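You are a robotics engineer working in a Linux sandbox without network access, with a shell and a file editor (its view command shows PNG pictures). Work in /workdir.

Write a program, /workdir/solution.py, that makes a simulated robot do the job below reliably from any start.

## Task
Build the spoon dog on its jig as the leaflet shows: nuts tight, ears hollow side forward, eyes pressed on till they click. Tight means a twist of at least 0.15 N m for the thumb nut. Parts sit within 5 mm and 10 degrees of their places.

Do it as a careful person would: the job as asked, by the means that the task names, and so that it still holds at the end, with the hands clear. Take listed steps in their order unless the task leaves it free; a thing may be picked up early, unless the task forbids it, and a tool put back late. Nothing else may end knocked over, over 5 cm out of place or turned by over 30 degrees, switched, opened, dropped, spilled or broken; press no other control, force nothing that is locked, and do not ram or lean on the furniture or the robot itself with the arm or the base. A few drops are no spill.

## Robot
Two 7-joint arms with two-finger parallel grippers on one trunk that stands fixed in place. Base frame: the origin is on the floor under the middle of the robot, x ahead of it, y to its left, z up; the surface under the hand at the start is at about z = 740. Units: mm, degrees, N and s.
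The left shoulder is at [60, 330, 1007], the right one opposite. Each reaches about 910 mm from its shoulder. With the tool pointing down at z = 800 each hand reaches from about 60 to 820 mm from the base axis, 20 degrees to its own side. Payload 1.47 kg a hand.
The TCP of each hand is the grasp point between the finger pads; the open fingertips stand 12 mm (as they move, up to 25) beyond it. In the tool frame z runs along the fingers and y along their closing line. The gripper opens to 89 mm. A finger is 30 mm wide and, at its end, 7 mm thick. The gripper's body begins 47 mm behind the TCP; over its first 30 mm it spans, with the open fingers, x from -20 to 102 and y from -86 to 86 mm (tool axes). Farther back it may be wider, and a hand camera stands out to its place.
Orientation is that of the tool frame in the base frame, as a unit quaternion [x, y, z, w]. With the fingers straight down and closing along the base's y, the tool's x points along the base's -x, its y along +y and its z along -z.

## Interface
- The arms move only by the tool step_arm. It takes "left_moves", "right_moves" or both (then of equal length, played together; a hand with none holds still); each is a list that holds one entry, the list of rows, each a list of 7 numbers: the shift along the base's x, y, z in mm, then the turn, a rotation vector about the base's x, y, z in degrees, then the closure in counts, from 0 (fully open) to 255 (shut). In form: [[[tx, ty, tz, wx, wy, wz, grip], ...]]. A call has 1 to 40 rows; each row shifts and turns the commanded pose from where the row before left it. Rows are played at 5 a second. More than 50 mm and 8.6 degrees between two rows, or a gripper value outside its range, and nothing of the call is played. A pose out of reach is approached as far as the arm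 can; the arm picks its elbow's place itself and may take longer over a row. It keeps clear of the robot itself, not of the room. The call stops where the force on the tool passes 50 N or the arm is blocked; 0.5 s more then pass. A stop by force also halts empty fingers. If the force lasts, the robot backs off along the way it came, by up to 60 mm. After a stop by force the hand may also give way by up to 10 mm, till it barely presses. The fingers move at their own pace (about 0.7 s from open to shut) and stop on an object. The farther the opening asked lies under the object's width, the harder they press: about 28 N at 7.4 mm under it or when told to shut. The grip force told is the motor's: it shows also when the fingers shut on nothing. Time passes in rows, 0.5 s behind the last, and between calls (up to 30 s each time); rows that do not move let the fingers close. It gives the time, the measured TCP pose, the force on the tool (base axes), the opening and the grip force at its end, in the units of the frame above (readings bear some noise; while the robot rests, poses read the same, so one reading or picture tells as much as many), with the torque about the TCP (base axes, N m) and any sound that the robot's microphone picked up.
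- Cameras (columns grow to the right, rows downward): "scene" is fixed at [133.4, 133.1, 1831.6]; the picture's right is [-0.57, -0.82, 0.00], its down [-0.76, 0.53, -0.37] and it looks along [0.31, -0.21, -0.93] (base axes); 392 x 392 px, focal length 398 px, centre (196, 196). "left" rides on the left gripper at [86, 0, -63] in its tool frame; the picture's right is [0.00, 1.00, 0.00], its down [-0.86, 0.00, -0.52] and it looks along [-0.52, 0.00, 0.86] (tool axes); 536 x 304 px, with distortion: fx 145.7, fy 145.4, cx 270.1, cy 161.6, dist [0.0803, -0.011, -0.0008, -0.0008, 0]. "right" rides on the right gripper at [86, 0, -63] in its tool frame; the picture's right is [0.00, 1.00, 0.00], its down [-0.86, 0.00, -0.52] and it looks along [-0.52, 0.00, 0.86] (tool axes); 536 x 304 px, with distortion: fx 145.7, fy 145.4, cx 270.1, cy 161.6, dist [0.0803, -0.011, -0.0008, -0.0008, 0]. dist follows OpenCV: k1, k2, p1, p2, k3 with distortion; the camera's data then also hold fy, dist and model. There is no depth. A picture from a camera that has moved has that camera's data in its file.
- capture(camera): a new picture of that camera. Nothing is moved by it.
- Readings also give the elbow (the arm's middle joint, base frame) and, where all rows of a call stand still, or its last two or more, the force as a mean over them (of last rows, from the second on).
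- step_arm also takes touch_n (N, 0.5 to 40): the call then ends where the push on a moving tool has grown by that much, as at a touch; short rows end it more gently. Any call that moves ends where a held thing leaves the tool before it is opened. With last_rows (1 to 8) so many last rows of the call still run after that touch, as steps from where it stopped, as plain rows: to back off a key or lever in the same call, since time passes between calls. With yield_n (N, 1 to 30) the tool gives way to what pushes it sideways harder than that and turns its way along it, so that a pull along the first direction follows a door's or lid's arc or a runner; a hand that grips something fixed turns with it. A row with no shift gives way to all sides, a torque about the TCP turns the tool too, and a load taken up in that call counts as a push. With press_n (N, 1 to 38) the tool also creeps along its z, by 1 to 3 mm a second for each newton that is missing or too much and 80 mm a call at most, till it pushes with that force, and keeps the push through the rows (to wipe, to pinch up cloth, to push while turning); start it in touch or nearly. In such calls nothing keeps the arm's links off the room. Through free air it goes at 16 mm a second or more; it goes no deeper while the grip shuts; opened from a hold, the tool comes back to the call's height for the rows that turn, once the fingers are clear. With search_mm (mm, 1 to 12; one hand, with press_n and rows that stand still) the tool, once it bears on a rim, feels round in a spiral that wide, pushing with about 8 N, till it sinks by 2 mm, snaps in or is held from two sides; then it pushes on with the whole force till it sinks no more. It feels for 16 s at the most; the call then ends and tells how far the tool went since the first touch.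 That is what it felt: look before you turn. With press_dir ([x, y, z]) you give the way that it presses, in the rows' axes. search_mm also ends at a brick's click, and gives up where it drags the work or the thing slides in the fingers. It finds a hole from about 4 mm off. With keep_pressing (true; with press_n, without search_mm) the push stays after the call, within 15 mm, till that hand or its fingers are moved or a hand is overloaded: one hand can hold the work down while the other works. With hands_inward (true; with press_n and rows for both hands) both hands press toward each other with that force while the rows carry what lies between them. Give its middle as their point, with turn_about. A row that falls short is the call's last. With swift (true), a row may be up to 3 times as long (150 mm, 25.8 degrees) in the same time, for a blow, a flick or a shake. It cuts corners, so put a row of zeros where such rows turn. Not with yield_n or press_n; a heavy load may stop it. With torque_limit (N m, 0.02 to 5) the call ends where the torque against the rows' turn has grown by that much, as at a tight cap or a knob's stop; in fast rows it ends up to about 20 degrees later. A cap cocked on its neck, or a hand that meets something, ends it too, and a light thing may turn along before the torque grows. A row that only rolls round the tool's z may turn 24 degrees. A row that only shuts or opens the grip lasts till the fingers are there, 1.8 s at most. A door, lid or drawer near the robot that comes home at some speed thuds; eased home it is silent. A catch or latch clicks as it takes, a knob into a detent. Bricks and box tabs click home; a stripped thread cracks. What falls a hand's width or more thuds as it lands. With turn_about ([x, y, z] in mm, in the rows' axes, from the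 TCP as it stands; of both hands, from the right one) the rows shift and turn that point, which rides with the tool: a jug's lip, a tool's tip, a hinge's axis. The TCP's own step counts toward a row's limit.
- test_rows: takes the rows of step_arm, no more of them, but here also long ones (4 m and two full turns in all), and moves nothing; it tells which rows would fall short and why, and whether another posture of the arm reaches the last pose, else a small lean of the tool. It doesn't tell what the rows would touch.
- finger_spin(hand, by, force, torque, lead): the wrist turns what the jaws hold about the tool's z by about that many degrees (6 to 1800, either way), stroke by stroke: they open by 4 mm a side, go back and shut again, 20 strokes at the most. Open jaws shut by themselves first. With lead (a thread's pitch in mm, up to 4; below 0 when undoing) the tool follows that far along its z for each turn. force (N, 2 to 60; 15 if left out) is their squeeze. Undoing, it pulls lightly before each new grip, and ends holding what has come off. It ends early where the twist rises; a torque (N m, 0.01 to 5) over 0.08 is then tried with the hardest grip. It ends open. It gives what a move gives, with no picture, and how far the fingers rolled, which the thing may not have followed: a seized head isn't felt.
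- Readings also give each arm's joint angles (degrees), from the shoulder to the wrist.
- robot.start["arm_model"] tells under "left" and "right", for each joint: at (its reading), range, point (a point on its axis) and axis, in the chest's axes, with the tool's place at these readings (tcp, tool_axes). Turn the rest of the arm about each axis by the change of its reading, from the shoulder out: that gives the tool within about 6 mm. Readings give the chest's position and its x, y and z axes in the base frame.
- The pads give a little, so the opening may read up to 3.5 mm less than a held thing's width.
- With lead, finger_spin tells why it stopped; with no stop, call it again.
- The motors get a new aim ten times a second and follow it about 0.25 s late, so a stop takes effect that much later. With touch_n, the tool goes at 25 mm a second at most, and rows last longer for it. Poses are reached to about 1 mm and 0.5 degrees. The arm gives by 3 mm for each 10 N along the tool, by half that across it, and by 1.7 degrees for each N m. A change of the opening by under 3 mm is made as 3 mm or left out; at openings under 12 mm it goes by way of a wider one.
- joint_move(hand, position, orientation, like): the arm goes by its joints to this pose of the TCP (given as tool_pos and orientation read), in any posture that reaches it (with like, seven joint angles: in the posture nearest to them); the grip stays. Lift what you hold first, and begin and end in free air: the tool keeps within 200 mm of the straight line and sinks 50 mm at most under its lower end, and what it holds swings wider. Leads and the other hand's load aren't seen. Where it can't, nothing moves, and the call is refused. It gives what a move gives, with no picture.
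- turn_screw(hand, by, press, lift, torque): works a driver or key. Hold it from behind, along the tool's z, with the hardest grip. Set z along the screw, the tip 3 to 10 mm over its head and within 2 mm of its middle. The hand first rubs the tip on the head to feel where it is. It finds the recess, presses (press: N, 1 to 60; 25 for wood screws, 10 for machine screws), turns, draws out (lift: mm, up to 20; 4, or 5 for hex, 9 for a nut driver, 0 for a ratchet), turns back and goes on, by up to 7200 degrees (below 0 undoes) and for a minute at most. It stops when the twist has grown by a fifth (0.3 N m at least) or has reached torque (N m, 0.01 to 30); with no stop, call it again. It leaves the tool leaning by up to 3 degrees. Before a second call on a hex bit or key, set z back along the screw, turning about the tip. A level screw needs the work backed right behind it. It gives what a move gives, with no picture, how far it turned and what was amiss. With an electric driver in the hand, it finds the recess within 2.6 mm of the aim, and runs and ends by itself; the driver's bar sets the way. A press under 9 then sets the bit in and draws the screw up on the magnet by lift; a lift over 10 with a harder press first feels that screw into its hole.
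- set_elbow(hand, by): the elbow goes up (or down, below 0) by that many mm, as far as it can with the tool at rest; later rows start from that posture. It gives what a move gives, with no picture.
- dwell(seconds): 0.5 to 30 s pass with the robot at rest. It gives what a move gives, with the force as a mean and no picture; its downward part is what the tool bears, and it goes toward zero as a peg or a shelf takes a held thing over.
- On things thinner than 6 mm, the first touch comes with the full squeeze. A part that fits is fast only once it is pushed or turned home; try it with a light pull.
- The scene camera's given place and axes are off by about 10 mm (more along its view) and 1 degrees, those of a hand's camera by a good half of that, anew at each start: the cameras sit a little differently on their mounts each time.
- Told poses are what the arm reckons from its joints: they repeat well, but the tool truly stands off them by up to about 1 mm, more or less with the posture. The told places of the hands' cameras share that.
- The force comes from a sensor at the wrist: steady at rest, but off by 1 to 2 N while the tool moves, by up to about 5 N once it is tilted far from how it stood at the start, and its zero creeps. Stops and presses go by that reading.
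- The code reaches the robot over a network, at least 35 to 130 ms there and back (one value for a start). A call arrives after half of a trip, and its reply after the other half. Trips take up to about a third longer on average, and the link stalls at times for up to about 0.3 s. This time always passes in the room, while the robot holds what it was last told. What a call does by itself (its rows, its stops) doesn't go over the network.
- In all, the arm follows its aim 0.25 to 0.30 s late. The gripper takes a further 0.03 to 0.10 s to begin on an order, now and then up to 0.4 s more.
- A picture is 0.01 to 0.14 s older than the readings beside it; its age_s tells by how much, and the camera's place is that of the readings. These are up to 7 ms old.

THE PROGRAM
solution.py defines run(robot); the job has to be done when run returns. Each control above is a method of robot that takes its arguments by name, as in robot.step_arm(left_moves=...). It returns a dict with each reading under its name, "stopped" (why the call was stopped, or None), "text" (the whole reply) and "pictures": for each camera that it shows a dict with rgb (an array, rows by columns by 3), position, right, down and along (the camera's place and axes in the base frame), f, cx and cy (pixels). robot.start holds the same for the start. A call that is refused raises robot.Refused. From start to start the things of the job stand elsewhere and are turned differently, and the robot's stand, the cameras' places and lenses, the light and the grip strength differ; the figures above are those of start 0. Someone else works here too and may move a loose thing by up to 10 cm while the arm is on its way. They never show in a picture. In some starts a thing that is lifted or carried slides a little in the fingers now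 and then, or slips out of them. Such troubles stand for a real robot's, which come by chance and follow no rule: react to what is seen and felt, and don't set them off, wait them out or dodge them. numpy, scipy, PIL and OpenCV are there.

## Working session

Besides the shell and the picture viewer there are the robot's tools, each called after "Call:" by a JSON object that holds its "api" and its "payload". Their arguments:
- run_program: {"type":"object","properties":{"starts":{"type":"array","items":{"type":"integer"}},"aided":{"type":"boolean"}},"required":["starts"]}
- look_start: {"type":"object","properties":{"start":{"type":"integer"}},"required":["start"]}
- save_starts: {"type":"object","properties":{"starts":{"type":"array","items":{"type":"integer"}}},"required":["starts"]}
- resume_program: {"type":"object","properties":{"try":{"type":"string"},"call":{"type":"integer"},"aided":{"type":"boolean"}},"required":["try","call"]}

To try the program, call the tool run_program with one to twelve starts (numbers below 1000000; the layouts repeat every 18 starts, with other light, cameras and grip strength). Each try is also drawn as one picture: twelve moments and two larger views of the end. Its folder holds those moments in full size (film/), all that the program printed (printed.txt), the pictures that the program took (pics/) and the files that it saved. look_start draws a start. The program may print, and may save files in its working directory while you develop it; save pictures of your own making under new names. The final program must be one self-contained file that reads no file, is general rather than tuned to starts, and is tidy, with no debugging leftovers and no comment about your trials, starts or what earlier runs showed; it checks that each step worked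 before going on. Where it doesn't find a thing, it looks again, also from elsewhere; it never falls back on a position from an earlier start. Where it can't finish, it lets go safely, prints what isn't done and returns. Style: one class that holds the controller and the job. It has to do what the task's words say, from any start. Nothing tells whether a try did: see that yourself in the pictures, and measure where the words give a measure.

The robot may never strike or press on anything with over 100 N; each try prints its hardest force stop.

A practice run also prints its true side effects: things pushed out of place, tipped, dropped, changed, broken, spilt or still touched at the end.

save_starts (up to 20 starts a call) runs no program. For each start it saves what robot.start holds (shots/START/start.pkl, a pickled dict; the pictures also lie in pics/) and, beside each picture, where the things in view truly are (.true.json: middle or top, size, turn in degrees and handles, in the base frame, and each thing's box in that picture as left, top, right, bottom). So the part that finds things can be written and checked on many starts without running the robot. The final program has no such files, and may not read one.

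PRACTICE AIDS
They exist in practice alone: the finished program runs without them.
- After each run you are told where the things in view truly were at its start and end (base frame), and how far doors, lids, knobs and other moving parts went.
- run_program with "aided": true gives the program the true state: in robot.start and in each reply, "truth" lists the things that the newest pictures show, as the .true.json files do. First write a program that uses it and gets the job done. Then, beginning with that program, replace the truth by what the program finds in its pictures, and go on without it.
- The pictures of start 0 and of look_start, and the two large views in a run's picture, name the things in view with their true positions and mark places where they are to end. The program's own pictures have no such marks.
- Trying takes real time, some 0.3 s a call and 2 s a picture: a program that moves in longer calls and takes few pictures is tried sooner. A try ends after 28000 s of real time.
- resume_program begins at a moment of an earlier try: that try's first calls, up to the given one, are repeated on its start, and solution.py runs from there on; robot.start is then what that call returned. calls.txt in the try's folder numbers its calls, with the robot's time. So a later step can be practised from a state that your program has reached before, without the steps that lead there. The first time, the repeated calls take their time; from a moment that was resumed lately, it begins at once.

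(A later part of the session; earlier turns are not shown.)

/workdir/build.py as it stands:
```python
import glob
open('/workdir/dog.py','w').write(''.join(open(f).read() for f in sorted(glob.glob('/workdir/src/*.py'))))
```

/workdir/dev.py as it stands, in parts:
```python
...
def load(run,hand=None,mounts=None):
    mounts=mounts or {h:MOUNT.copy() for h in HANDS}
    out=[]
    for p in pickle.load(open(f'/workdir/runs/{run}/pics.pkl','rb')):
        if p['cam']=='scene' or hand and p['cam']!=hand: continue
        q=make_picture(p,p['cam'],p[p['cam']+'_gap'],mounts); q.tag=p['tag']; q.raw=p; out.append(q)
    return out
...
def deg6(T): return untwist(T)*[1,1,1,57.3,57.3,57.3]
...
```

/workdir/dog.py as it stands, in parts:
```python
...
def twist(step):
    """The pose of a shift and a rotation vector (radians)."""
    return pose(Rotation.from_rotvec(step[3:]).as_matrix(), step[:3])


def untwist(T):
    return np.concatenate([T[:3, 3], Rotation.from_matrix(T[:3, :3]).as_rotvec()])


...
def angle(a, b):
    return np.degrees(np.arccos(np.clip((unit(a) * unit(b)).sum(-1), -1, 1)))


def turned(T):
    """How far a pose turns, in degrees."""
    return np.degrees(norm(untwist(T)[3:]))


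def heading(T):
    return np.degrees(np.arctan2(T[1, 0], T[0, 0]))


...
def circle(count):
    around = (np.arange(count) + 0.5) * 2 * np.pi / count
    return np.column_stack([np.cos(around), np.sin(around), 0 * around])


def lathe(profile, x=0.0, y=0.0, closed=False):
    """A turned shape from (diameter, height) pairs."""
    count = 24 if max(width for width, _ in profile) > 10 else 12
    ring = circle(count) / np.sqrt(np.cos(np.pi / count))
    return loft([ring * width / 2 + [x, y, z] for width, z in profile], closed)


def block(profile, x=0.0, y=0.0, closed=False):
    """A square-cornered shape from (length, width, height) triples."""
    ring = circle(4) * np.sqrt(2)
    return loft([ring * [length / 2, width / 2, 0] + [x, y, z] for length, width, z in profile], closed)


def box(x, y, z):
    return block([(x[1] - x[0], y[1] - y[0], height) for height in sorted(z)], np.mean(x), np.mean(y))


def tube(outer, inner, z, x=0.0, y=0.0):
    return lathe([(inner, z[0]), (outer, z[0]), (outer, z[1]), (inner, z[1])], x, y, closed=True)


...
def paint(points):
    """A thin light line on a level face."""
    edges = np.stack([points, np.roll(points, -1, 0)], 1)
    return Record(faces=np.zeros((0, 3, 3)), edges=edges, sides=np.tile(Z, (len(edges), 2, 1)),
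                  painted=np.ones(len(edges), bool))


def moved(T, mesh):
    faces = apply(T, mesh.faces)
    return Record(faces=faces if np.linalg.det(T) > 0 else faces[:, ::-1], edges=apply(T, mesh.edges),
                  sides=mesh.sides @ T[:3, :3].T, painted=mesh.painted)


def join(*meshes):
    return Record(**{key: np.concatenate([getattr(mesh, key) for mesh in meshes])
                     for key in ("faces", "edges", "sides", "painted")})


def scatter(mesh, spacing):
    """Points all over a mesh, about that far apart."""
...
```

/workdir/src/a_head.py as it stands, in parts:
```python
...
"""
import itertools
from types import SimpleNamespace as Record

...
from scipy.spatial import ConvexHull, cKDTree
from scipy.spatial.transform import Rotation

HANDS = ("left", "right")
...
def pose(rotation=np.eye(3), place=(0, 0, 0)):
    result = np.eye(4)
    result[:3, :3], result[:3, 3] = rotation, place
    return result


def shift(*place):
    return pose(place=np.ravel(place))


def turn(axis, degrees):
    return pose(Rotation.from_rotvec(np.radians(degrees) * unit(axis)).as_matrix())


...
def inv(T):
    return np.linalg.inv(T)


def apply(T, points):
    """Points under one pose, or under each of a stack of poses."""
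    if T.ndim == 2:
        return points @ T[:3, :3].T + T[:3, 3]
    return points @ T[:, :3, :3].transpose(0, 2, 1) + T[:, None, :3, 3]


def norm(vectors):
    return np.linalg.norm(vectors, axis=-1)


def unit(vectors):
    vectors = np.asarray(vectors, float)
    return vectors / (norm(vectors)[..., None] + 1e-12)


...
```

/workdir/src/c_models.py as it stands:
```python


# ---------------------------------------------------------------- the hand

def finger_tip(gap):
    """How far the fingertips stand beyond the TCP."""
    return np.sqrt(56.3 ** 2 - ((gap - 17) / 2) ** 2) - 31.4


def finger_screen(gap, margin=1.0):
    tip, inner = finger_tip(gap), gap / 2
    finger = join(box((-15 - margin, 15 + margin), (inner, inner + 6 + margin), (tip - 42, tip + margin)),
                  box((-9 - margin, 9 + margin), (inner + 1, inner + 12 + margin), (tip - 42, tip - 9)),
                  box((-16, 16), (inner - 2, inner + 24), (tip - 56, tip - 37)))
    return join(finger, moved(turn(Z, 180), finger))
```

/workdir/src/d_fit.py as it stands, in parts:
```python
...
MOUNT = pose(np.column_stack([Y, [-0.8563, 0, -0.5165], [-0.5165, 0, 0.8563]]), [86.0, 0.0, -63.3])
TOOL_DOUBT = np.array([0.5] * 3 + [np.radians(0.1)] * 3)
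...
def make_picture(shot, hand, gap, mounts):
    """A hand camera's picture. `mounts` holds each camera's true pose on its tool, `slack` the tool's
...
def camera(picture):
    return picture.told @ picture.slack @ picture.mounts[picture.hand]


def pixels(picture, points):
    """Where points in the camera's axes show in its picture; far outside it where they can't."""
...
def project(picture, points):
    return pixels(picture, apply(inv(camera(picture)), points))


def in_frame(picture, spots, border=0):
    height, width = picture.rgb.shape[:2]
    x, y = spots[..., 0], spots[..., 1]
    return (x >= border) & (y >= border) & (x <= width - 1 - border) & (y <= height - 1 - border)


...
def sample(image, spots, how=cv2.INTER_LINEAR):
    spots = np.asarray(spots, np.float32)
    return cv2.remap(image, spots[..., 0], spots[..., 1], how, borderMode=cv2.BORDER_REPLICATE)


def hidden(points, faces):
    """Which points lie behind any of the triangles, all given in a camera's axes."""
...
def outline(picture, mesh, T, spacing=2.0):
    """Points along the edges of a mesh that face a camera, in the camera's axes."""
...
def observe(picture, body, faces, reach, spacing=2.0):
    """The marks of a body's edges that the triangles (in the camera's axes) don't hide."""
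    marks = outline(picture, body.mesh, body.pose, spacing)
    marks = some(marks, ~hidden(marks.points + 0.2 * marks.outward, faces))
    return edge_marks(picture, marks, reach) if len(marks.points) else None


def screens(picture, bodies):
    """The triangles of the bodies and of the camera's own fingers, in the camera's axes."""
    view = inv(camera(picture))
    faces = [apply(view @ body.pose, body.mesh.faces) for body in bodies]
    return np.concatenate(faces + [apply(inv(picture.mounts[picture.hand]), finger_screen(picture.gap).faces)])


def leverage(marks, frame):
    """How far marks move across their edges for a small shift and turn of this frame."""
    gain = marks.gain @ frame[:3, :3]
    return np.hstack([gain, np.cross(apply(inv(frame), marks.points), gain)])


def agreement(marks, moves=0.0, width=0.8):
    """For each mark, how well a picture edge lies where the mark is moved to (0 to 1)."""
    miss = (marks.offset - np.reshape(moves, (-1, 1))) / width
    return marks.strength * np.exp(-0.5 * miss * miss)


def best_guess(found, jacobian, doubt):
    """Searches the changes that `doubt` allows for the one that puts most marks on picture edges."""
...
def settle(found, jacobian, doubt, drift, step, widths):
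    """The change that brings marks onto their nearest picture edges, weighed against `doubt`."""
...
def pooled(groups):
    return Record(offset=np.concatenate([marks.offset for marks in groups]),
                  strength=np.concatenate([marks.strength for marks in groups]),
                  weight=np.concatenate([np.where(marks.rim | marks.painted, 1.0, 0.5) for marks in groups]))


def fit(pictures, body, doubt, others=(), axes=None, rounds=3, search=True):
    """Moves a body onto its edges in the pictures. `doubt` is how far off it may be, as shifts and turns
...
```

View /workdir/tmp/a.png

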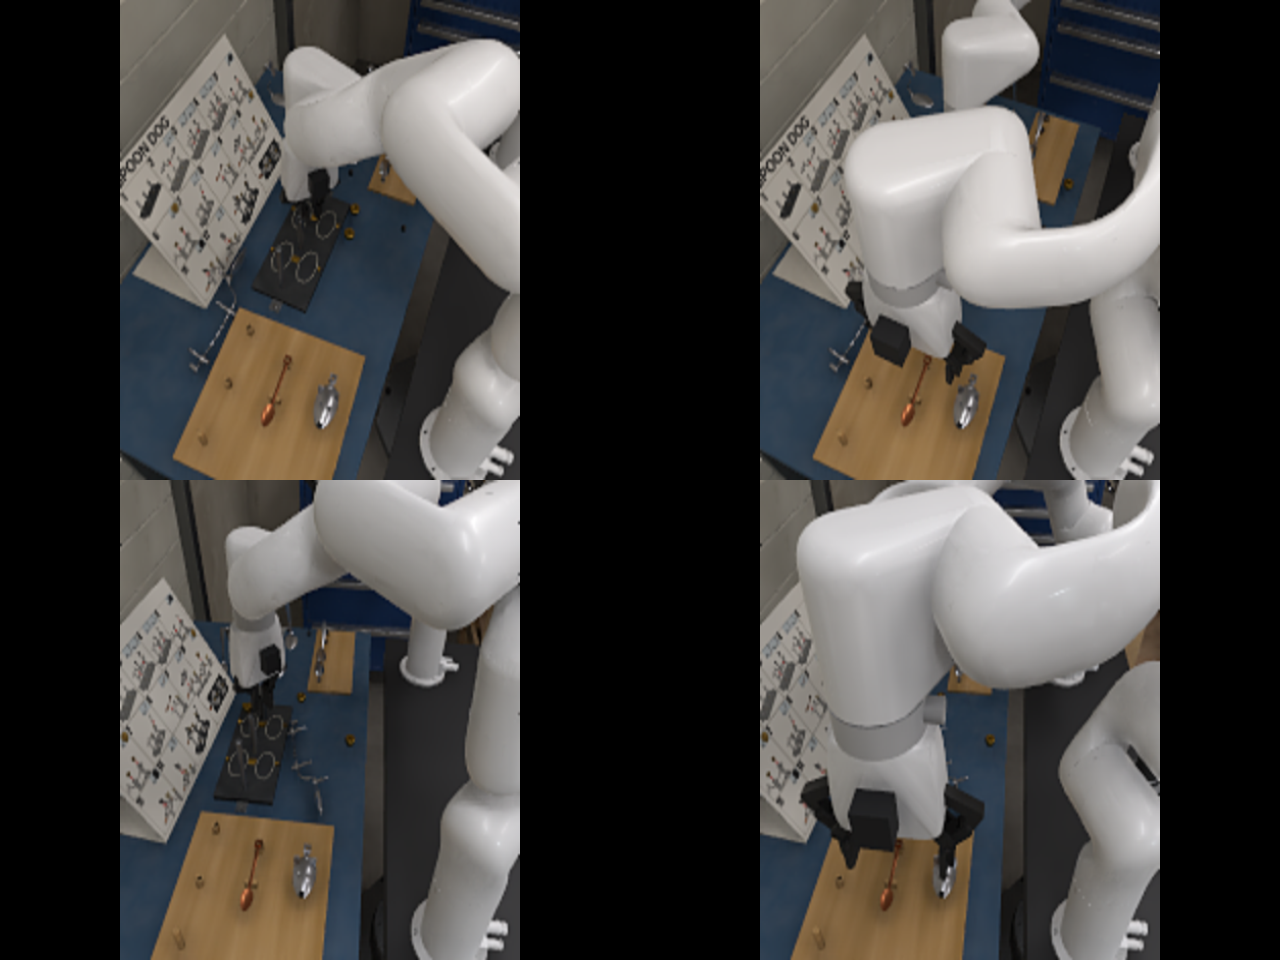

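```bash
cd /workdir && cat > src/c_hand.py <<'E'


# ---------------------------------------------------------------- the hand

OPEN = 88.9
BOTH_FINGERS = (np.eye(4), turn(Z, 180))


def finger_tip(gap):
    """How far the fingertips stand beyond the TCP."""
    return np.sqrt(56.3 ** 2 - ((gap - 17) / 2) ** 2) - 31.6


def counts(gap):
    return float(np.clip(255 * (1 - gap / OPEN), 0, 255))


def finger_mesh(gap):
    tip, inner = finger_tip(gap) - 0.3, gap / 2
    pad = block([(29.4, 7.2, tip - 40), (29.4, 7.2, tip - 1.5), (26.4, 7.2, tip)], 0, inner + 3.6)
    finger = join(pad, box((-7.6, 7.6), (inner + 1, inner + 13.6), (tip - 42, tip - 10)))
    return join(*(moved(side, finger) for side in BOTH_FINGERS))


@functools.lru_cache(maxsize=None)
def finger_screen(gap, pads=True):
    """The triangles with which a hand hides things from its camera."""
    tip, inner = finger_tip(gap), gap / 2
    finger = box((-16, 16), (inner - 2, inner + 24), (tip - 56, tip - 34))
    if pads:
        finger = join(finger, box((-15.7, 15.7), (inner - 0.5, inner + 8), (tip - 42, tip + 0.7)),
                      box((-8.6, 8.6), (inner + 1, inner + 14.6), (tip - 42, tip - 9)))
    return join(*(moved(side, finger) for side in BOTH_FINGERS)).faces


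def hand_boxes(gap):
    """The low and high corners of boxes that hold the half of the hand at y > 0, with room to spare
    round all but the finger."""
    tip, inner = finger_tip(gap), gap / 2
    boxes = np.array([[-15, inner, tip - 42, 15, inner + 7.3, tip],
                      [-8, inner, tip - 42, 8, inner + 13.7, tip - 10],
                      [-18, -1, tip - 58, 18, inner + 25, tip - 39],
                      [-22, -1, -105, 22, min(inner + 54, 92), tip - 50],
                      [-40, -1, -155, 40, 56, -43],
                      [30, -1, -122, 110, 21, -53],
                      [-57, -1, -127, 0, 30, -70],
                      [-52, -1, -265, 52, 52, -150]], np.float32)
    return boxes[:, :3], boxes[:, 3:]


def hand_distance(points, gap):
    """How far points in the tool's axes are from the hand; below zero inside it."""
    low, high = hand_boxes(gap)
    points = np.array(points, np.float32)
    points[:, 1] = np.abs(points[:, 1])
    nearest = np.full(len(points), np.inf, np.float32)
    for a, b in zip(low, high):
        out = np.maximum(a - points, points - b)
        over = np.maximum(out, 0)
        depth = np.maximum(np.maximum(out[:, 0], out[:, 1]), out[:, 2])
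        nearest = np.minimum(nearest, np.sqrt(np.einsum("ij,ij->i", over, over)) + np.minimum(depth, 0))
    return nearest


def hand_clearance(tools, gap, points, most=25.0):
    """For each tool pose, how near the hand comes to any of the points."""
    clear = np.full(len(tools), most)
    if not len(points):
        return clear
    low, high = hand_boxes(gap)
    low, high = low.min(0) - most, high.max(0) + most
    low[1] = -high[1]
    points = points.astype(np.float32)
    for group in np.array_split(np.arange(len(tools)), len(tools) * len(points) // 400000 + 1):
        local = apply(inv(tools[group]).astype(np.float32), points)
        inside = np.ones(local.shape[:2], bool)
        for axis in range(3):
            inside &= (local[..., axis] > low[axis]) & (local[..., axis] < high[axis])
        np.minimum.at(clear, group[np.nonzero(inside)[0]], hand_distance(local[inside], gap))
    return clear


@functools.lru_cache(maxsize=None)
def hand_points(gap):
    """Points along the edges of the hand's boxes."""
    points = []
    for number, (low, high) in enumerate(zip(*hand_boxes(gap))):
        steps = np.ceil((high - low) / (6 if number < 2 else 16)).astype(int)
        nodes = np.array(list(itertools.product(*(range(count + 1) for count in steps))))
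        points.append(low + (high - low) * nodes[(nodes % steps == 0).sum(1) > 1] / steps)
    points = np.concatenate(points)
    return np.concatenate([points, points * [1, -1, 1]])


@functools.lru_cache(maxsize=None)
def hand_mesh(gap):
    low, high = hand_boxes(gap)
    half = join(*(box(*zip(a, b)) for a, b in zip(low, high)))
    return join(half, moved(np.diag([1.0, -1, 1, 1]), half))


# ---------------------------------------------------------------- the arm

REST_POSTURE = np.array([-25.0, -30, 0, 125, 0, 85, 0])
LINK_BALLS = [(1, 3, 0.0, 85), (1, 3, 0.35, 80), (1, 3, 0.7, 85), (3, 5, 0.0, 100), (3, 5, 0.25, 85),
              (3, 5, 0.5, 85), (3, 5, 0.75, 90), (3, 5, 1.0, 90), (5, 6, 0.7, 70), (5, 6, 1.0, 55)]


def make_arm(model, chest):
    axis = unit(model["axis"])
    cross = np.cross(axis[:, None], np.eye(3)).transpose(0, 2, 1)
    rotation = Rotation.from_matrix(np.transpose(model["tool_axes"])).as_matrix()
    return Record(axis=axis, cross=cross, cross2=cross @ cross, point=np.add(model["point"], chest),
                  at=np.array(model["at"], float), limits=np.array(model["range"], float).T,
                  tool=pose(rotation, np.add(model["tcp"], chest)))


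def forward(arm, joints):
    """The tool's pose and each joint's place and axis, for a stack of postures."""
    change = np.radians(joints - arm.at)[..., None, None]
    turns = np.eye(3) + np.sin(change) * arm.cross + (1 - np.cos(change)) * arm.cross2
    rotation, place = np.tile(np.eye(3), (len(joints), 1, 1)), 0.0
    points, axes = np.empty((2, len(joints), 7, 3))
    for number in range(7):
        points[:, number], axes[:, number] = rotation @ arm.point[number] + place, rotation @ arm.axis[number]
        rotation = rotation @ turns[:, number]
        place = points[:, number] - rotation @ arm.point[number]
    tools = np.tile(np.eye(4), (len(joints), 1, 1))
    tools[:, :3, :3], tools[:, :3, 3] = rotation @ arm.tool[:3, :3], rotation @ arm.tool[:3, 3] + place
    return tools, points, axes


def inverse(arm, tools, seed=None, steps=24):
    """Elbow-up postures for a stack of tool poses, and how awkward each is (infinite out of reach)."""
    low, high = arm.limits.copy()
    low[3] = 32
    if seed is None:
        wrist = tools[:, :3, 3] - 250 * tools[:, :3, 2] - arm.point[0]
        seed = np.tile([0.0, 10, 0, 105, 0, 60, 0], (len(tools), 1))
        seed[:, 0] = np.degrees(np.arctan2(wrist[:, 1], wrist[:, 0])) * arm.axis[0, 2]
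    joints = np.array(np.broadcast_to(seed, (len(tools), 7)))
    for step in range(steps + 1):
        now, points, axes = forward(arm, joints)
        off = Rotation.from_matrix(tools[:, :3, :3] @ now[:, :3, :3].transpose(0, 2, 1)).as_rotvec()
        miss = np.hstack([(tools[:, :3, 3] - now[:, :3, 3]) / 300, off])[..., None]
        if step == steps:
            break
        gain = np.concatenate([np.cross(axes, now[:, None, :3, 3] - points) / 300, axes], 2)
        ease = -0.2 * ((2 * joints - low - high) / (high - low)) ** 9 - np.radians(joints) * [0, 0, 0.1, 0, 0.03, 0, 0]
        ease = ease[..., None] * (3 < step < steps - 5)
        firmness = gain.transpose(0, 2, 1) @ gain + 1e-3 * np.eye(6)
        change = (ease + gain @ np.linalg.solve(firmness, miss - gain.transpose(0, 2, 1) @ ease))[..., 0]
        roll = change[:, 6]
        change[:, :6] /= np.maximum(1, np.abs(change[:, :6]).max(1, keepdims=True) / 0.5)
        if step == 0:
            change[:, :6] *= np.abs(roll[:, None]) < 0.5
        joints += np.degrees(change)
        joints[:, 6] = (joints[:, 6] + 180) % 360 - 180
        joints = np.clip(joints, low + 1, high - 1)
    room = np.minimum(joints - low, high - joints).min(1)
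    awkward = 2 * (np.maximum(0, 30 - room) / 22) ** 2 + (joints[:, 2] / 60) ** 2 + (joints[:, 4] / 110) ** 2
    return joints, np.where((norm(miss[..., 0]) < 0.004) & (room > 8), awkward, np.inf)


def link_balls(arm, joints):
    """The middles and radii of balls that hold the arm's links."""
    points = forward(arm, joints)[1]
    middles = [points[:, a] * (1 - share) + points[:, b] * share for a, b, share, _ in LINK_BALLS]
    return np.stack(middles, 1), np.array([radius for *_, radius in LINK_BALLS])


def rows_along(tools, grip, stride, swing=8.0):
    """Rows for step_arm that lead through the poses in steps of at most that many mm and degrees."""
    tools = np.array(tools)
    turns = Rotation.from_matrix(tools[:, :3, :3])
    length = np.maximum(norm(np.diff(tools[:, :3, 3], axis=0)) / stride,
                        np.degrees((turns[1:] * turns[:-1].inv()).magnitude()) / swing)
    marks = np.concatenate([[0], np.cumsum(length + 1e-6)])
    stops = np.linspace(0, marks[-1], int(marks[-1]) + 2)
    places = np.column_stack([np.interp(stops, marks, tools[:, axis, 3]) for axis in range(3)])
    turns = Slerp(marks, turns)(stops)
    steps = np.hstack([np.diff(places, axis=0), (turns[1:] * turns[:-1].inv()).as_rotvec(degrees=True)])
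    return [[*step, grip] for step in steps.tolist()]
E
rm src/c_models.py
python3 - <<'E'
import re
s=open('/workdir/src/a_head.py').read()
s=s.replace("import itertools\n","import functools\nimport itertools\n").replace("import Rotation\n","import Rotation, Slerp\n")
open('/workdir/src/a_head.py','w').write(s)
s=open('/workdir/src/d_fit.py').read()
i=s.index('def screens'); j=s.index('def leverage')
s=s[:i]+'''def screens(picture, bodies, pads=True):
    """The triangles of the bodies and of the camera's own fingers, in the camera's axes."""
    view = inv(camera(picture))
    faces = [apply(view @ body.pose, body.mesh.faces) for body in bodies]
    return np.concatenate(faces + [apply(inv(picture.mounts[picture.hand]), finger_screen(picture.gap, pads))])


'''+s[j:]
open('/workdir/src/d_fit.py','w').write(s)
E
python3 build.py && cat > tmp/t1.py <<'E'
import sys; sys.path.insert(0,'/workdir')
from dev import *
S=pickle.load(open('shots/0/start.pkl','rb'))
for h in HANDS:
    A=make_arm(S['arm_model'][h],S['chest position'])
    print(forward(A,np.array([S[h+'_joint angles'],REST_POSTURE]))[0][:,:3,3],S[h+'_tool_pos'])
    rng=np.random.default_rng(0); n=2000
    T=np.array([shift(rng.uniform(200,850),rng.uniform(-400,400),rng.uniform(760,1000))@turn(Z,rng.uniform(0,360))@turn(Y,180+rng.uniform(-60,60))@turn(Z,rng.uniform(0,360)) for i in range(n)])
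    t=time.time(); q,c=inverse(A,T); print(time.time()-t,np.isfinite(c).mean())
    q2,c2=inverse(A,T,steps=100); print(np.isfinite(c2).mean(),(np.isfinite(c2)&~np.isfinite(c)).mean(),np.median(c[np.isfinite(c)]))
print(len(hand_points(30.)))
E
python3 tmp/t1.py
```

```text
[[ 389.87   32.66 1061.39]
 [ 352.75  466.43 1087.75]] [390.2, 33.1, 1061.0]
0.2816343307495117 0.5615
0.569 0.0075 0.09520750861925212
[[ 361.29 -289.85 1115.18]
 [ 352.79 -466.41 1087.77]] [361.4, -289.5, 1115.3]
0.28809022903442383 0.5365
0.5445 0.008 0.10656443093443872
768
```

```bash
cd /workdir && cat > src/d_models.py <<'E'


# ---------------------------------------------------------------- the things

TABLE = 740.0
PLATE = ((-120.9, 147.0), (-64.4, 64.4))
FOOT_MARKS = [(x, y) for x in (-35.2, 74.9) for y in (-30.9, 30.9)]
HIP = 99.6
POST_TOP = 87.0


def make_kind(name, mesh, spacing=2.5, slab=None, **more):
    """What all things of one shape share. A slab is the extent of a level top that things may stand on."""
    points = scatter(mesh, spacing)
    middle = (points.min(0) + points.max(0)) / 2
    if slab:
        points = points[points[:, 2] > 1]
    return Record(name=name, mesh=mesh, points=points, middle=middle, slab=slab,
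                  radius=np.sqrt(((mesh.faces - middle) ** 2).sum(2).mean()), **more)


def make_thing(kind, T):
    return Record(**vars(kind), kind=kind, pose=T.copy())


def middle_of(thing):
    return apply(thing.pose, thing.middle)


def jig_kind():
    marks = [paint(circle(48) * [35.0, 19.55, 0] + [x, y, 0]) for x, y in FOOT_MARKS]
    posts = [tube(14.8, 9.0, (0, POST_TOP), x) for x in (0, HIP)] + [lathe([(11.7, 0), (11.7, 117.3)], -96.7)]
    return make_kind("jig", join(box(*PLATE, (-12, 0)), *marks, *posts), 3.0, PLATE)


def leaflet_kind():
    sheet = moved(turn(Y, 32), box((0, 2), (-210, 210), (0, 297)))
    return make_kind("leaflet", sheet, 8.0)


JIG, LEAFLET = jig_kind(), leaflet_kind()
E
git init -q 2>/dev/null; mv src/d_fit.py src/e_fit.py
cat >> src/e_fit.py <<'E'


def climb(merit, doubt, count=1500, rounds=6):
    """The best of ever closer random guesses about zero; `merit` rates a stack of them."""
    chance = np.random.default_rng(0)
    best = np.zeros((1, len(doubt)))
    for spread in 0.55 ** np.arange(rounds):
        fresh = best[chance.integers(len(best), size=count)] + spread * doubt * chance.normal(size=(count, len(doubt)))
        best = np.vstack([best, fresh])
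        best = best[np.argsort(-merit(best))[:10]]
    return best[0]


def mount_by_fingers(pictures):
    """A camera's rough pose on its tool, from the dark shape that its fingers keep in all pictures."""
    picture = pictures[0]
    light = np.max([each.rgb.max(2) for each in pictures], 0).astype(np.float32)
    light = np.log(cv2.GaussianBlur(light, (0, 0), 1.0).clip(10, 110))
    fingers = Record(mesh=finger_mesh(picture.gap), pose=picture.told)
    marks = outline(picture, fingers.mesh, fingers.pose)
    faces = screens(picture, [fingers], pads=False)
    outward = unit(np.cross(marks.along, marks.points))
    outward *= np.sign((outward * marks.outward).sum(1))[:, None]
    outer, inner = marks.points + 1.5 * outward, marks.points - 1.5 * outward
    free = marks.rim & ~hidden(3 * outer, faces)

    def merit(shifts):
        return (sample(light, pixels(picture, outer[free] - shifts[:, None]))
                - sample(light, pixels(picture, inner[free] - shifts[:, None]))).mean(1)

    return picture.mounts[picture.hand] @ shift(climb(merit, np.array([7.0, 7.0, 11.0])))


def calibrate(pictures, jig, jig_doubt):
    """Fits a camera's pose on its tool and the jig's pose to pictures of the jig and the fingers."""
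    mounts, hand = pictures[0].mounts, pictures[0].hand
    jig_doubt = np.concatenate([jig_doubt[:3], np.radians(jig_doubt[3:])])
    doubt = np.concatenate([[3, 3, 3], np.radians([1, 1, 1]), jig_doubt, np.tile(TOOL_DOUBT, len(pictures))])
    drift, score = np.zeros(len(doubt)), 0.0
    for reach in (12, 6, 3, 3):
        groups, blocks = [], []
        for number, picture in enumerate(pictures):
            fingers = Record(mesh=finger_mesh(picture.gap), pose=picture.told @ picture.slack)
            for body in (jig, fingers):
                marks = observe(picture, body, screens(picture, [jig, fingers], pads=False), reach, 3.0)
                if marks is None:
                    continue
                gains = np.zeros((len(marks.points), len(pictures) + 2, 6))
                gains[:, 0] = -leverage(marks, np.eye(4))
                if body is jig:
                    gains[:, 1] = leverage(marks, inv(camera(picture)) @ jig.pose)
                    gains[:, 2 + number] = -leverage(marks, inv(mounts[hand]))
                groups.append(marks)
                blocks.append(gains.reshape(len(gains), -1))
        found, jacobian, step = pooled(groups), np.vstack(blocks), np.zeros(len(doubt))
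        if reach > 3:
            step[:12] = best_guess(found, jacobian[:, :12], doubt[:12] * reach / 16)
        step = settle(found, jacobian, doubt, drift, step, (1.5, 1.2, 1.0, 0.8, 0.7, 0.6, 0.6))
        drift += step
        mounts[hand] = mounts[hand] @ twist(step[:6])
        jig.pose = jig.pose @ twist(step[6:12])
        for picture, change in zip(pictures, step[12:].reshape(-1, 6)):
            picture.slack = picture.slack @ twist(change)
        score = agreement(found, jacobian @ step).max(1).mean()
    return float(score)
E
cat > src/f_find.py <<'E'


# ---------------------------------------------------------------- finding things

CELL = 2.5
GROUND = np.stack(np.meshgrid(np.arange(130, 1080, CELL), np.arange(-580, 800, CELL), indexing="ij"), -1)


def ground_at(height):
    return np.dstack([GROUND, np.full(GROUND.shape[:2], height)])


def in_sight(picture):
    """The pixels that show the room and not the camera's own hand."""
    mask = np.ones(picture.rgb.shape[:2], np.uint8)
    corners = pixels(picture, apply(inv(picture.mounts[picture.hand]), finger_screen(picture.gap)))
    for triangle in corners[(corners > -999).all((1, 2))]:
        cv2.fillConvexPoly(mask, np.int32(triangle), 0)
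    mask[:3] = 0
    return cv2.erode(mask, np.ones((7, 7), np.uint8))


def blend(pictures, maps, points):
    """The mean of the pictures' maps at points in the room, the nearer cameras counting more."""
    total, weight = 0.0, 0.0
    for picture, image in zip(pictures, maps):
        spots = project(picture, points)
        seen = in_frame(picture, spots) * sample(in_sight(picture), spots, cv2.INTER_NEAREST)
        seen = seen * (300 / norm(points - camera(picture)[:3, 3])) ** 2
        total, weight = total + seen * sample(image, spots), weight + seen
    return (total / (weight + 0.05)).astype(np.float32)


def colours(picture):
    """Each pixel's blue against its red, its green against both, and its brightness, as logarithms."""
    red, green, blue = np.log(cv2.GaussianBlur(picture.rgb.astype(np.float32), (0, 0), 0.6) + 6).transpose(2, 0, 1)
    return np.dstack([blue - red, green - (red + blue) / 2, (red + green + blue) / 3])


def best_slab(image, extent, headings, border=15.0):
    """Where, and how well, a rectangle covers the high parts of a map of the ground and little else."""
    (x0, x1), (y0, y1) = extent
    half = int((np.abs(extent).max() * 1.45 + border) / CELL)
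    around = np.dstack([*np.mgrid[-half:half + 1, -half:half + 1] * CELL, np.zeros((2 * half + 1,) * 2)])
    best = (-np.inf, None)
    for degrees in headings:
        x, y, _ = apply(turn(Z, -degrees), around).transpose(2, 0, 1)
        out = np.max([x0 - x, x - x1, y0 - y, y - y1], 0)
        inner, outer = out < 0, (out >= 0) & (out < border)
        match = cv2.filter2D(image, -1, np.float32(inner / inner.sum() - 0.5 * outer / outer.sum()),
                             borderType=cv2.BORDER_CONSTANT)
        at = np.unravel_index(match.argmax(), match.shape)
        if match[at] > best[0]:
            best = (float(match[at]), shift(*GROUND[at], 0) @ turn(Z, degrees))
    return best


def table_colour(picture):
    """The usual colour of the blue table top in a picture."""
    colour = colours(picture)[::2, ::2].reshape(-1, 3)
    return np.median(colour[colour[:, 0] > 0.6 * np.percentile(colour[:, 0], 92)], 0)


def find_jig(pictures):
    """The pose of the dark plate on the blue table, or None."""
    maps = []
    for picture in pictures:
        colour, table = colours(picture), table_colour(picture)
        blue = (colour[..., 0] / table[0]).clip(0, 1)
        dark = (np.abs(colour[..., 0]) < 0.4 * table[0]) & (colour[..., 2] < table[2] + 0.15)
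        maps.append(np.float32(dark - 2 * (blue > 0.6)))
    match, T = best_slab(blend(pictures, maps, ground_at(TABLE + 12)), PLATE, range(-96, -83, 3))
    return shift(0, 0, TABLE + 12) @ T if match > 0.7 else None


def find_leaflet(pictures, jig):
    """The pose of the white sheet that leans behind the jig."""
    white = []
    for picture in pictures:
        colour, table = colours(picture), table_colour(picture)
        white.append(np.float32((np.abs(colour[..., 0]) < 0.4 * table[0]) & (colour[..., 2] > table[2] + 0.2)))
    start = shift(jig.pose[0, 3] + 120, jig.pose[1, 3] - 13, TABLE)
    across = np.linspace(-205, 205, 21)
    lean = turn(Y, 32)
    inner = apply(lean, np.array([[0, y, z] for y in across for z in (4, 10, 16, 40)]
                                 + [[0, y, z] for y in (-205, -200, 200, 205) for z in range(20, 160, 14)]))
    outer = np.array([[x, y, 0] for y in across for x in (-5, -12)])
    outer = np.vstack([outer, apply(lean, np.array([[0, y, z] for y in (-216, 216) for z in range(20, 160, 10)]))])

    def poses(guesses):
        return np.array([start @ shift(x, y, 0) @ turn(Z, degrees) for x, y, degrees in guesses])

    def merit(guesses):
        T = poses(guesses)
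        return blend(pictures, white, apply(T, inner)).mean(1) - blend(pictures, white, apply(T, outer)).mean(1)

    return poses([climb(merit, np.array([30.0, 45.0, 5.0]), 500, 5)])[0]
E
cat > src/h_robot.py <<'E'


# ---------------------------------------------------------------- the controller and the job

class Trouble(Exception):
    """A step didn't go as planned."""


def facing(place, yaw=0.0, lean=0.0):
    """A tool pose with the fingers down, leaning that far away from the camera's side."""
    return shift(place) @ turn(Z, yaw) @ turn(Y, 180 - lean)


def other(hand):
    return HANDS[hand == "left"]


class SpoonDog:
    def __init__(self, robot):
        self.robot = robot
        self.readings = dict(robot.start)
        self.arms = {hand: make_arm(robot.start["arm_model"][hand], robot.start["chest position"]) for hand in HANDS}
        self.mounts = {hand: MOUNT.copy() for hand in HANDS}
        self.grip = {hand: 0.0 for hand in HANDS}
        self.held = {hand: None for hand in HANDS}
        self.things = []
        self.jig = None

    # ------------------------------------------------------------ readings and single calls

    def tool(self, hand):
        rotation = Rotation.from_quat(self.readings[hand + "_orientation"]).as_matrix()
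        return pose(rotation, self.readings[hand + "_tool_pos"])

    def joints(self, hand):
        return np.array(self.readings[hand + "_joint angles"], float)

    def gap(self, hand):
        return float(self.readings[hand + "_finger_gap"])

    def call(self, control, **arguments):
        try:
            reply = getattr(self.robot, control)(**arguments)
        except self.robot.Refused as refusal:
            raise Trouble(f"{control} was refused: {refusal}") from refusal
        if "left_tool_pos" in reply or "right_tool_pos" in reply:
            self.readings.update(reply)
            for hand, thing in self.held.items():
                if thing:
                    thing.pose = self.tool(hand) @ thing.in_hand
        return reply

    def play(self, hand, rows, **options):
        """Plays rows with one hand and tells why they were stopped, if they were."""
        for first in range(0, len(rows), 40):
            stopped = self.call("step_arm", **{hand + "_moves": [rows[first:first + 40]]}, **options)["stopped"]
            if stopped:
                return stopped
        return None

    def still(self, hand, count=1):
        return [[0.0] * 6 + [self.grip[hand]]] * count

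    def can_play(self, hand, rows):
        for first in range(0, len(rows), 40):
            lead = rows[:first]
            if lead:
                break
        reply = self.call("test_rows", **{hand + "_moves": [rows[:40]]})
        return not reply.get(hand + " hand would fall short")

    def line(self, hand, *tools, stride=25.0, rest=1):
        """Moves the tool straight through the poses."""
        rows = rows_along([self.tool(hand), *tools], self.grip[hand], stride) + self.still(hand, rest)
        stopped = self.play(hand, rows)
        miss = inv(tools[-1]) @ self.tool(hand)
        if stopped or norm(miss[:3, 3]) > 6 or turned(miss) > 3:
            raise Trouble(f"the {hand} hand didn't get where it was sent: {stopped or 'it fell short'}")

    def set_gap(self, hand, gap):
        if self.grip[hand] != counts(gap):
            self.grip[hand] = counts(gap)
            self.play(hand, self.still(hand))

    def picture(self, hand):
        shot = self.call("capture", camera=hand)["pictures"][hand]
        return make_picture(shot, hand, round(self.gap(hand), 1), self.mounts)

    # ------------------------------------------------------------ keeping clear

    def floor(self, points):
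        """The height of the table, or of a plate on it, under points."""
        height = np.full(points.shape[:-1], TABLE)
        for thing in self.things:
            if thing.slab:
                (x0, x1), (y0, y1) = thing.slab
                x, y, _ = np.moveaxis(apply(inv(thing.pose), points), -1, 0)
                height[(x > x0 - 3) & (x < x1 + 3) & (y > y0 - 3) & (y < y1 + 3)] = thing.pose[2, 3]
        return height

    def above_floor(self, tools, points):
        """For each tool pose, the least height of points that ride with the tool."""
        heights = tools[:, 2, :3] @ points.T + tools[:, 2, 3:]
        least = heights.min(1) - TABLE
        rows, columns = np.nonzero((heights < TABLE + 40) & (least > 0)[:, None])
        low = (tools[rows, :3, :3] @ points[columns, :, None])[..., 0] + tools[rows, :3, 3]
        np.minimum.at(least, rows, low[:, 2] - self.floor(low))
        return least

    def obstacles(self, hand, skip=(), with_other=True):
        """Points on all that a hand has to keep clear of."""
        skip = {id(thing) for thing in (*skip, self.held[hand])}
        points = [apply(thing.pose, thing.points) for thing in self.things if id(thing) not in skip]
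        if with_other:
            points.append(apply(self.tool(other(hand)), hand_points(round(self.gap(other(hand))))))
        return np.concatenate(points + [[[0, 0, 0]]])

    def room(self, tools, gap, points):
        """For each tool pose, how far the hand stays from the floor and from the points."""
        clear = self.above_floor(tools, hand_points(round(gap)))
        free = np.flatnonzero(clear > 0)
        if len(free):
            near = points[cKDTree(tools[free, :3, 3]).query(points, distance_upper_bound=300)[0] < 300]
            clear[free] = np.minimum(clear[free], hand_clearance(tools[free], gap, near))
        return clear

    def arm_room(self, hand, joints, points, with_other=True):
        """For each posture, how far the arm's links stay from the table, the points and the other arm."""
        middles, radii = link_balls(self.arms[hand], joints)
        distance = np.minimum(cKDTree(points).query(middles, distance_upper_bound=130)[0], middles[..., 2] - TABLE)
        if with_other:
            others, their_radii = link_balls(self.arms[other(hand)], self.joints(other(hand))[None])
            distance = np.minimum(distance, (norm(middles[:, :, None] - others[0]) - their_radii).min(2))
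        return (distance - radii).min(1)

    def path_room(self, hand, joints):
        """How far the arm, the hand and what it holds stay from all else along a path of postures."""
        tools, points = forward(self.arms[hand], joints)[0], self.obstacles(hand)
        clear = np.minimum(self.room(tools, self.gap(hand), points), self.arm_room(hand, joints, points) + 12)
        others, radii = link_balls(self.arms[other(hand)], self.joints(other(hand))[None])
        for ball, radius in zip(others[0], radii):
            clear = np.minimum(clear, hand_distance(apply(inv(tools), ball[None])[:, 0], self.gap(hand)) - radius + 12)
        if self.held[hand]:
            load = apply(self.held[hand].in_hand, self.held[hand].points[::6])
            nearest = cKDTree(points).query(apply(tools, load), distance_upper_bound=30)[0].min(1)
            clear = np.min([clear, nearest, self.above_floor(tools, load)], 0)
        return clear

    # ------------------------------------------------------------ longer moves

    def lifted(self, hand, joints, height):
        """A posture with the tool about that much higher, drawn in toward the shoulder."""
        arm = self.arms[hand]
        tool = forward(arm, joints[None])[0]
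        inward = (arm.point[0] - tool[0, :3, 3]) * [1, 1, 0]
        tool[0, :3, 3] += height * (Z + unit(inward) * np.clip((norm(inward) - 450) / 300, 0, 0.7))
        result = inverse(arm, tool, joints, 10)[0][0]
        result[6] = joints[6]
        return result

    def route(self, hand, goal):
        """A clear path of postures to the goal."""
        start, best = self.joints(hand), (-np.inf, None)
        for first, last in ((0, 0), (0, 50), (50, 50), (50, 120), (120, 50), (120, 120), (200, 200), (280, 280)):
            stops = [start, self.lifted(hand, start, first), self.lifted(hand, goal, last), goal]
            stops = [stop for stop, height in zip(stops, (1, first, last, 1)) if height]
            steps = [int((np.abs(b - a) * [3, 3, 2, 2, 1.3, 1.3, 0.6]).max() / 3) + 1 for a, b in zip(stops, stops[1:])]
            path = np.vstack([np.linspace(a, b, count + 1) for a, b, count in zip(stops, stops[1:], steps)])
            clear = self.path_room(hand, path)
            along = np.concatenate([[0], np.cumsum(norm(np.diff(forward(self.arms[hand], path)[0][:, :3, 3], axis=0)))])
            wanted = np.minimum(20, np.minimum(clear[0] + 0.15 * along, clear[-1] + 0.15 * (along[-1] - along)))
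            spare = (clear - wanted).min()
            if spare > -1:
                return path
            if spare > best[0]:
                best = (spare, path)
        if best[0] < -10:
            raise Trouble(f"no clear way for the {hand} hand")
        return best[1]

    def travel(self, hand, target, rest=1):
        """Takes the tool to a pose by a clear way."""
        arm = self.arms[hand]
        goal, awkward = inverse(arm, target[None])
        if not np.isfinite(awkward[0]):
            raise Trouble(f"out of the {hand} hand's reach")
        tools = forward(arm, self.route(hand, goal[0]))[0]
        tools[0], tools[-1] = self.tool(hand), target
        self.line(hand, *tools[1:], stride=42.0, rest=rest)

    def park(self, hand):
        if np.abs(self.joints(hand) - REST_POSTURE)[:6].max() > 25:
            self.travel(hand, forward(self.arms[hand], np.append(REST_POSTURE[:6], self.joints(hand)[6].clip(-120, 120))[None])[0][0], 0)

    def usable(self, hand, tools, gap, margin, skip=()):
        """How awkward each tool pose is; infinite where it is out of reach or not clear by the margin."""
        points = self.obstacles(hand, skip, with_other=False)
        cost = np.full(len(tools), np.inf)
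        joints = np.zeros((len(tools), 7))
        free = np.flatnonzero(self.room(tools, gap, points) >= margin)
        if len(free):
            joints[free], awkward = inverse(self.arms[hand], tools[free])
            cost[free] = np.where(self.arm_room(hand, joints[free], points, with_other=False) > 0, awkward, np.inf)
        return cost, joints

    # ------------------------------------------------------------ looking about

    def look_at(self, hand, target, wish, distance, yaw=None, margin=20.0):
        """A picture of a point, from about that far and as nearly from the wished direction as can be."""
        tools = [facing((0, 0, 0), around, lean) @ turn(Z, roll) for around in range(0, 360, 20)
                 for lean, roll in ((0, 0), (-20, 0), (20, 0), (-40, 0), (40, 0), (-60, 0), (25, 90), (25, -90))]
        sights = [(turn(X, tilt)[:3, 2] * distance * farther, tilt, farther)
                  for tilt in (0, 14, 28) for farther in (1.0, 1.25, 1.6, 2.2)]
        tools = np.array([T @ shift(-apply(MOUNT, sight)) for T in tools for sight, _, _ in sights])
        tools[:, :3, 3] += target
        cost = np.tile([(tilt / 30) ** 2 + 4 * (farther - 1) for _, tilt, farther in sights], len(tools) // len(sights))
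        cost += (angle((tools @ MOUNT)[:, :3, 3] - target, wish) / 15) ** 2
        if yaw is not None:
            cost += (angle(tools[:, :3, 0] * [1, 1, 0], facing((0, 0, 0), yaw)[:3, 0]) / 40) ** 2
        for group in np.array_split(np.argsort(cost), 8):
            awkward, joints = self.usable(hand, tools[group], self.gap(hand), margin)
            total = cost[group] + awkward + (np.abs(joints - self.joints(hand)) * [1, 1, 1, 1, 1, 1, 0.6]).max(1) / 60
            if np.isfinite(total.min()):
                self.travel(hand, tools[group[total.argmin()]], 2)
                return self.picture(hand)
        raise Trouble(f"the {hand} hand can't look at {np.round(target)}")

    def find_the_jig(self):
        """Finds the jig and the leaflet from high above, and the cameras' rough places on the hands."""
        pictures = []
        for spots in ([(400, 380, 20), (430, 200, 50), (380, 140, 80)], [(520, 300, 60), (300, 150, 0)]):
            for hand, side in zip(HANDS, (1, -1)):
                self.park(other(hand))
                for x, y, yaw in spots:
                    self.travel(hand, facing((x, side * y + 60, 1070), side * yaw))
                    pictures.append(self.picture(hand))
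                self.mounts[hand] = mount_by_fingers([picture for picture in pictures if picture.hand == hand])
            found = find_jig(pictures)
            if found is not None:
                self.jig = make_thing(JIG, found)
                self.things += [self.jig, make_thing(LEAFLET, find_leaflet(pictures, self.jig))]
                return pictures
        raise Trouble("the jig isn't to be seen")

    def calibrate_cameras(self, pictures):
        """Looks at the jig from several sides with each hand and fits the cameras' poses."""
        for hand, side in zip(HANDS[::-1], (-1, 1)):
            self.park(other(hand))
            for wish, yaw, gap in (((-0.5, 0.6, 1), 50, OPEN), ((-0.7, -0.5, 1), 110, 50), ((0.1, -0.1, 1), 190, 20),
                                   ((0, 0.5, 1), 270, OPEN)):
                self.set_gap(hand, gap)
                pictures.append(self.look_at(hand, middle_of(self.jig) - 40 * Z, np.multiply(wish, [1, side, 1]), 235,
                                             side * yaw, 35.0))
        poses = []
        for hand in HANDS:
            own = [picture for picture in pictures if picture.hand == hand]
            jig = make_thing(JIG, self.jig.pose)
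            fit(own[-4:], jig, np.array([6, 6, 4, 0.3, 0.3, 1.5]))
            score = calibrate(own, jig, np.array([4, 4, 1.5, 0.1, 0.1, 1]))
            self.note("calibration", hand, score, untwist(inv(MOUNT) @ self.mounts[hand]) * [1, 1, 1, 57.3, 57.3, 57.3], jig.pose[:3, 3], heading(jig.pose))
            if score < 0.3:
                raise Trouble(f"the {hand} camera's pictures don't fit the jig")
            poses.append(jig.pose)
        self.jig.pose = poses[0] @ twist(untwist(inv(poses[0]) @ poses[1]) / 2)

    def note(self, *words):
        pass
E
python3 build.py && cat > tmp/t2.py <<'E'
import sys; sys.path.insert(0,'/workdir')
from dev import *
for run in ('008_start12','008_start13'):
  M={h:MOUNT.copy() for h in HANDS}
  for h in HANDS:
    P=load(run,h,M); t=time.time()
    M[h]=mount_by_fingers([P[0],P[7]]); print(run,h,deg6(inv(MOUNT)@M[h]),time.time()-t)
    t=time.time(); T=find_jig(P[:3]); print(T[:3,3],heading(T),time.time()-t); jig=make_thing(JIG,T)
    t=time.time(); L=find_leaflet(P[:3],jig); print('leaf',L[:3,3],heading(L),time.time()-t)
    t=time.time(); print(fit(P[2:6],jig,np.array([6,6,4,.3,.3,1.5])),jig.pose[:3,3],time.time()-t)
    t=time.time(); print(calibrate([P[i] for i in (0,2,4,7,9)],jig,np.array([4,4,1.5,.1,.1,1])),deg6(inv(MOUNT)@M[h]),jig.pose[:3,3],heading(jig.pose),time.time()-t)
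E
python3 tmp/t2.py
```

```text
008_start12 left [-1.68 -9.16 -1.12 -0.    0.    0.  ] 0.16446661949157715
[467.5 102.5 752. ] -89.99999999990999 0.15520834922790527
leaf [600.45  86.85 740.  ] 1.709702720116379 0.18945074081420898
0.6726670238833478 [469.64 104.13 751.1 ] 0.1452808380126953
0.7166597176303124 [-1.21 -8.65 -2.28  0.13 -0.12  0.24] [469.29 103.45 751.64] -89.81793273003261 0.21045494079589844
008_start12 right [-2.13  0.91 -3.13 -0.    0.    0.  ] 0.11638069152832031
[467.5 100.  752. ] -89.99999999990999 0.13924169540405273
leaf [597.46  82.68 740.  ] 1.8646918082883301 0.2034168243408203
0.516505396359817 [467.75 102.43 750.98] 0.11033511161804199
0.7030419490657034 [-1.11 -0.19 -3.51 -0.85 -0.02  1.02] [470.09 102.41 752.83] -89.91955142785064 0.21943211555480957
008_start13 left [ 3.45 -1.02 19.57 -0.    0.    0.  ] 0.1085500717163086
[470.    2.5 752. ] -89.99999999990999 0.12323856353759766
leaf [581.41  18.94 740.  ] -3.5841252028154087 0.18999695777893066
0.676462986341498 [470.08   3.86 752.05] 0.1148684024810791
0.7466375169335072 [ 4.73 -0.75 18.91  0.2  -0.61 -0.  ] [469.93   2.95 751.87] -89.8296361958459 0.2407219409942627
008_start13 right [ 4.67  6.27 -3.   -0.    0.    0.  ] 0.11248087882995605
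[467.5   5.  752. ] -89.99999999990999 0.1175529956817627
leaf [580.56  18.98 740.  ] -4.235288259951384 0.19588732719421387
0.6850603358495174 [469.87   5.15 750.61] 0.12449908256530762
0.7192379723738751 [ 4.23  7.13 -3.96  0.07  0.19 -0.23] [469.94   5.24 752.41] -89.76220483500101 0.23465776443481445
```

```bash
cd /workdir
cat > .gitignore <<'E'
runs
shots
tmp
pics
start0
__pycache__
E
cat > harness.py <<'E'
import sys,pickle,time,traceback
sys.path.insert(0,'/workdir')
from dog import *
np.set_printoptions(precision=2,suppress=True,linewidth=200)
class Dev(SpoonDog):
    def __init__(s,robot):
        super().__init__(robot); s.log=open('log.txt','w',buffering=1); s.pics=[]; s.tag=''; s.truth={}; s.n=0
        s.keep(robot.start)
    def keep(s,r):
        if r.get('truth'): s.last_truth=r['truth']
    def note(s,*w):
        print('[%d t%.0f c%.0f p%d]'%(s.n,s.readings['clock'],time.process_time(),len(s.pics)),*[round(float(x),2) if isinstance(x,(float,np.floating)) else x for x in w],file=s.log)
    def call(s,control,**a):
        s.n+=1
        r=super().call(control,**a); s.keep(r)
        if r.get('stopped'): s.note('stopped',control,r['stopped'])
        return r
    def picture(s,hand):
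        p=super().picture(hand); p.tag=s.tag; p.n=s.n; p.other=(s.tool(other(hand)),s.gap(other(hand))); p.world=[(t.name,t.pose.copy()) for t in s.things]; s.pics.append(p); return p
    def dump(s):
        pickle.dump(s.pics,open('pics.pkl','wb'))
def guarded(d,f):
    try: f(d)
    except Exception: print(traceback.format_exc()[-900:]); d.note(traceback.format_exc())
    d.dump()
E
cat > solution.py <<'E'
import sys
sys.path.insert(0,'/workdir')
def run(robot):
    from harness import Dev,guarded
    guarded(Dev(robot),job)
def job(d):
    import json,numpy as np,dog
    from dog import make_thing,make_kind,box,shift,turn,Z,Trouble,other,unit
    T0={t['name']:t['centre'] for t in d.robot.start['truth']}
    s={516:8,393:11,410:13}[int(T0['spoon tongue'][0])]
    things={}
    for c in ('scene','left','right'):
        for t in json.load(open(f'/workdir/shots/{s}/pics/000_{c}.true.json'))['things']: things[(t['name'],tuple(t['centre']))]=t
    d.calibrate_cameras(d.find_the_jig())
    C={}
    for (n,c),t in things.items():
        if 'board' in n: continue
        sx,sy,sz=t['size']; sy=max(sy,sz) if t['tilt']>20 else sy
        d.things.append(make_thing(make_kind(n,box((-sx/2,sx/2),(-sy/2,sy/2),(741,t['foot_top_z'][1])),6.),shift(c[0],c[1],0)@turn(Z,t['yaw'])))
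        C.setdefault(n,[]).append((np.array(c),t['yaw']))
    def orbit(h,name,off=(0,0,0),dist=95,k=0,els=((80,1),(50,5),(20,5))):
        c,yaw=C[name][k]; c=c+turn(Z,yaw)[:3,:3]@off; d.tag=f'{name}|{k}|{off}'; d.park(other(h))
        views=sorted((360*i/n+el,el) for el,n in els for i in range(n))
        for az,el in views:
            a,e=np.radians([az+yaw-20,el])
            try: d.look_at(h,c,np.array([np.cos(a)*np.cos(e),np.sin(a)*np.cos(e),np.sin(e)]),dist,margin=7.)
            except Trouble as t: d.note(d.tag,az,el,t)
    few=((80,1),(45,4),(20,3))
    if s==11:
        for n in ('right hind leg','right front leg','left hind leg','left front leg'): orbit('right',n,dist=115,els=((85,1),(50,4),(20,4)))
        orbit('right','thumb nut',k=1,dist=80,els=few); orbit('right','thumb nut',k=0,dist=80,els=few); orbit('right','bead eye',dist=75,els=few)
        orbit('right','spoon ear',dist=85); orbit('right','spoon tail',dist=90); orbit('right','spacer ring',k=1,dist=80,els=few)
        orbit('left','spoon spine',(-70,0,0),110,els=few); orbit('left','spoon spine',(70,0,0),110,els=few)
    if s==13:
        orbit('left','spoon skull',dist=85); orbit('left','spoon tongue',(-35,0,0),85,els=few); orbit('left','spoon tongue',(40,0,0),80,els=few)
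        for x in (-80,0,90): orbit('left','spoon spine',(x,0,0),90,els=few)
    if s==8:
        for x in (-80,0,90): orbit('left','spoon spine',(x,0,0),90,els=few)
        orbit('left','spoon skull',dist=85); orbit('left','spoon tongue',(0,0,0),95,els=few)
        for n in ('right hind leg','left front leg'): orbit('right',n,dist=115,els=((85,1),(50,4),(20,4)))
        orbit('right','spoon ear',dist=85,els=few); orbit('right','spoon tail',dist=90,els=few)
E
git add -A >/dev/null; git commit -qm "motion, calibration"
```

```text
bash: git: command not found
bash: git: command not found
```

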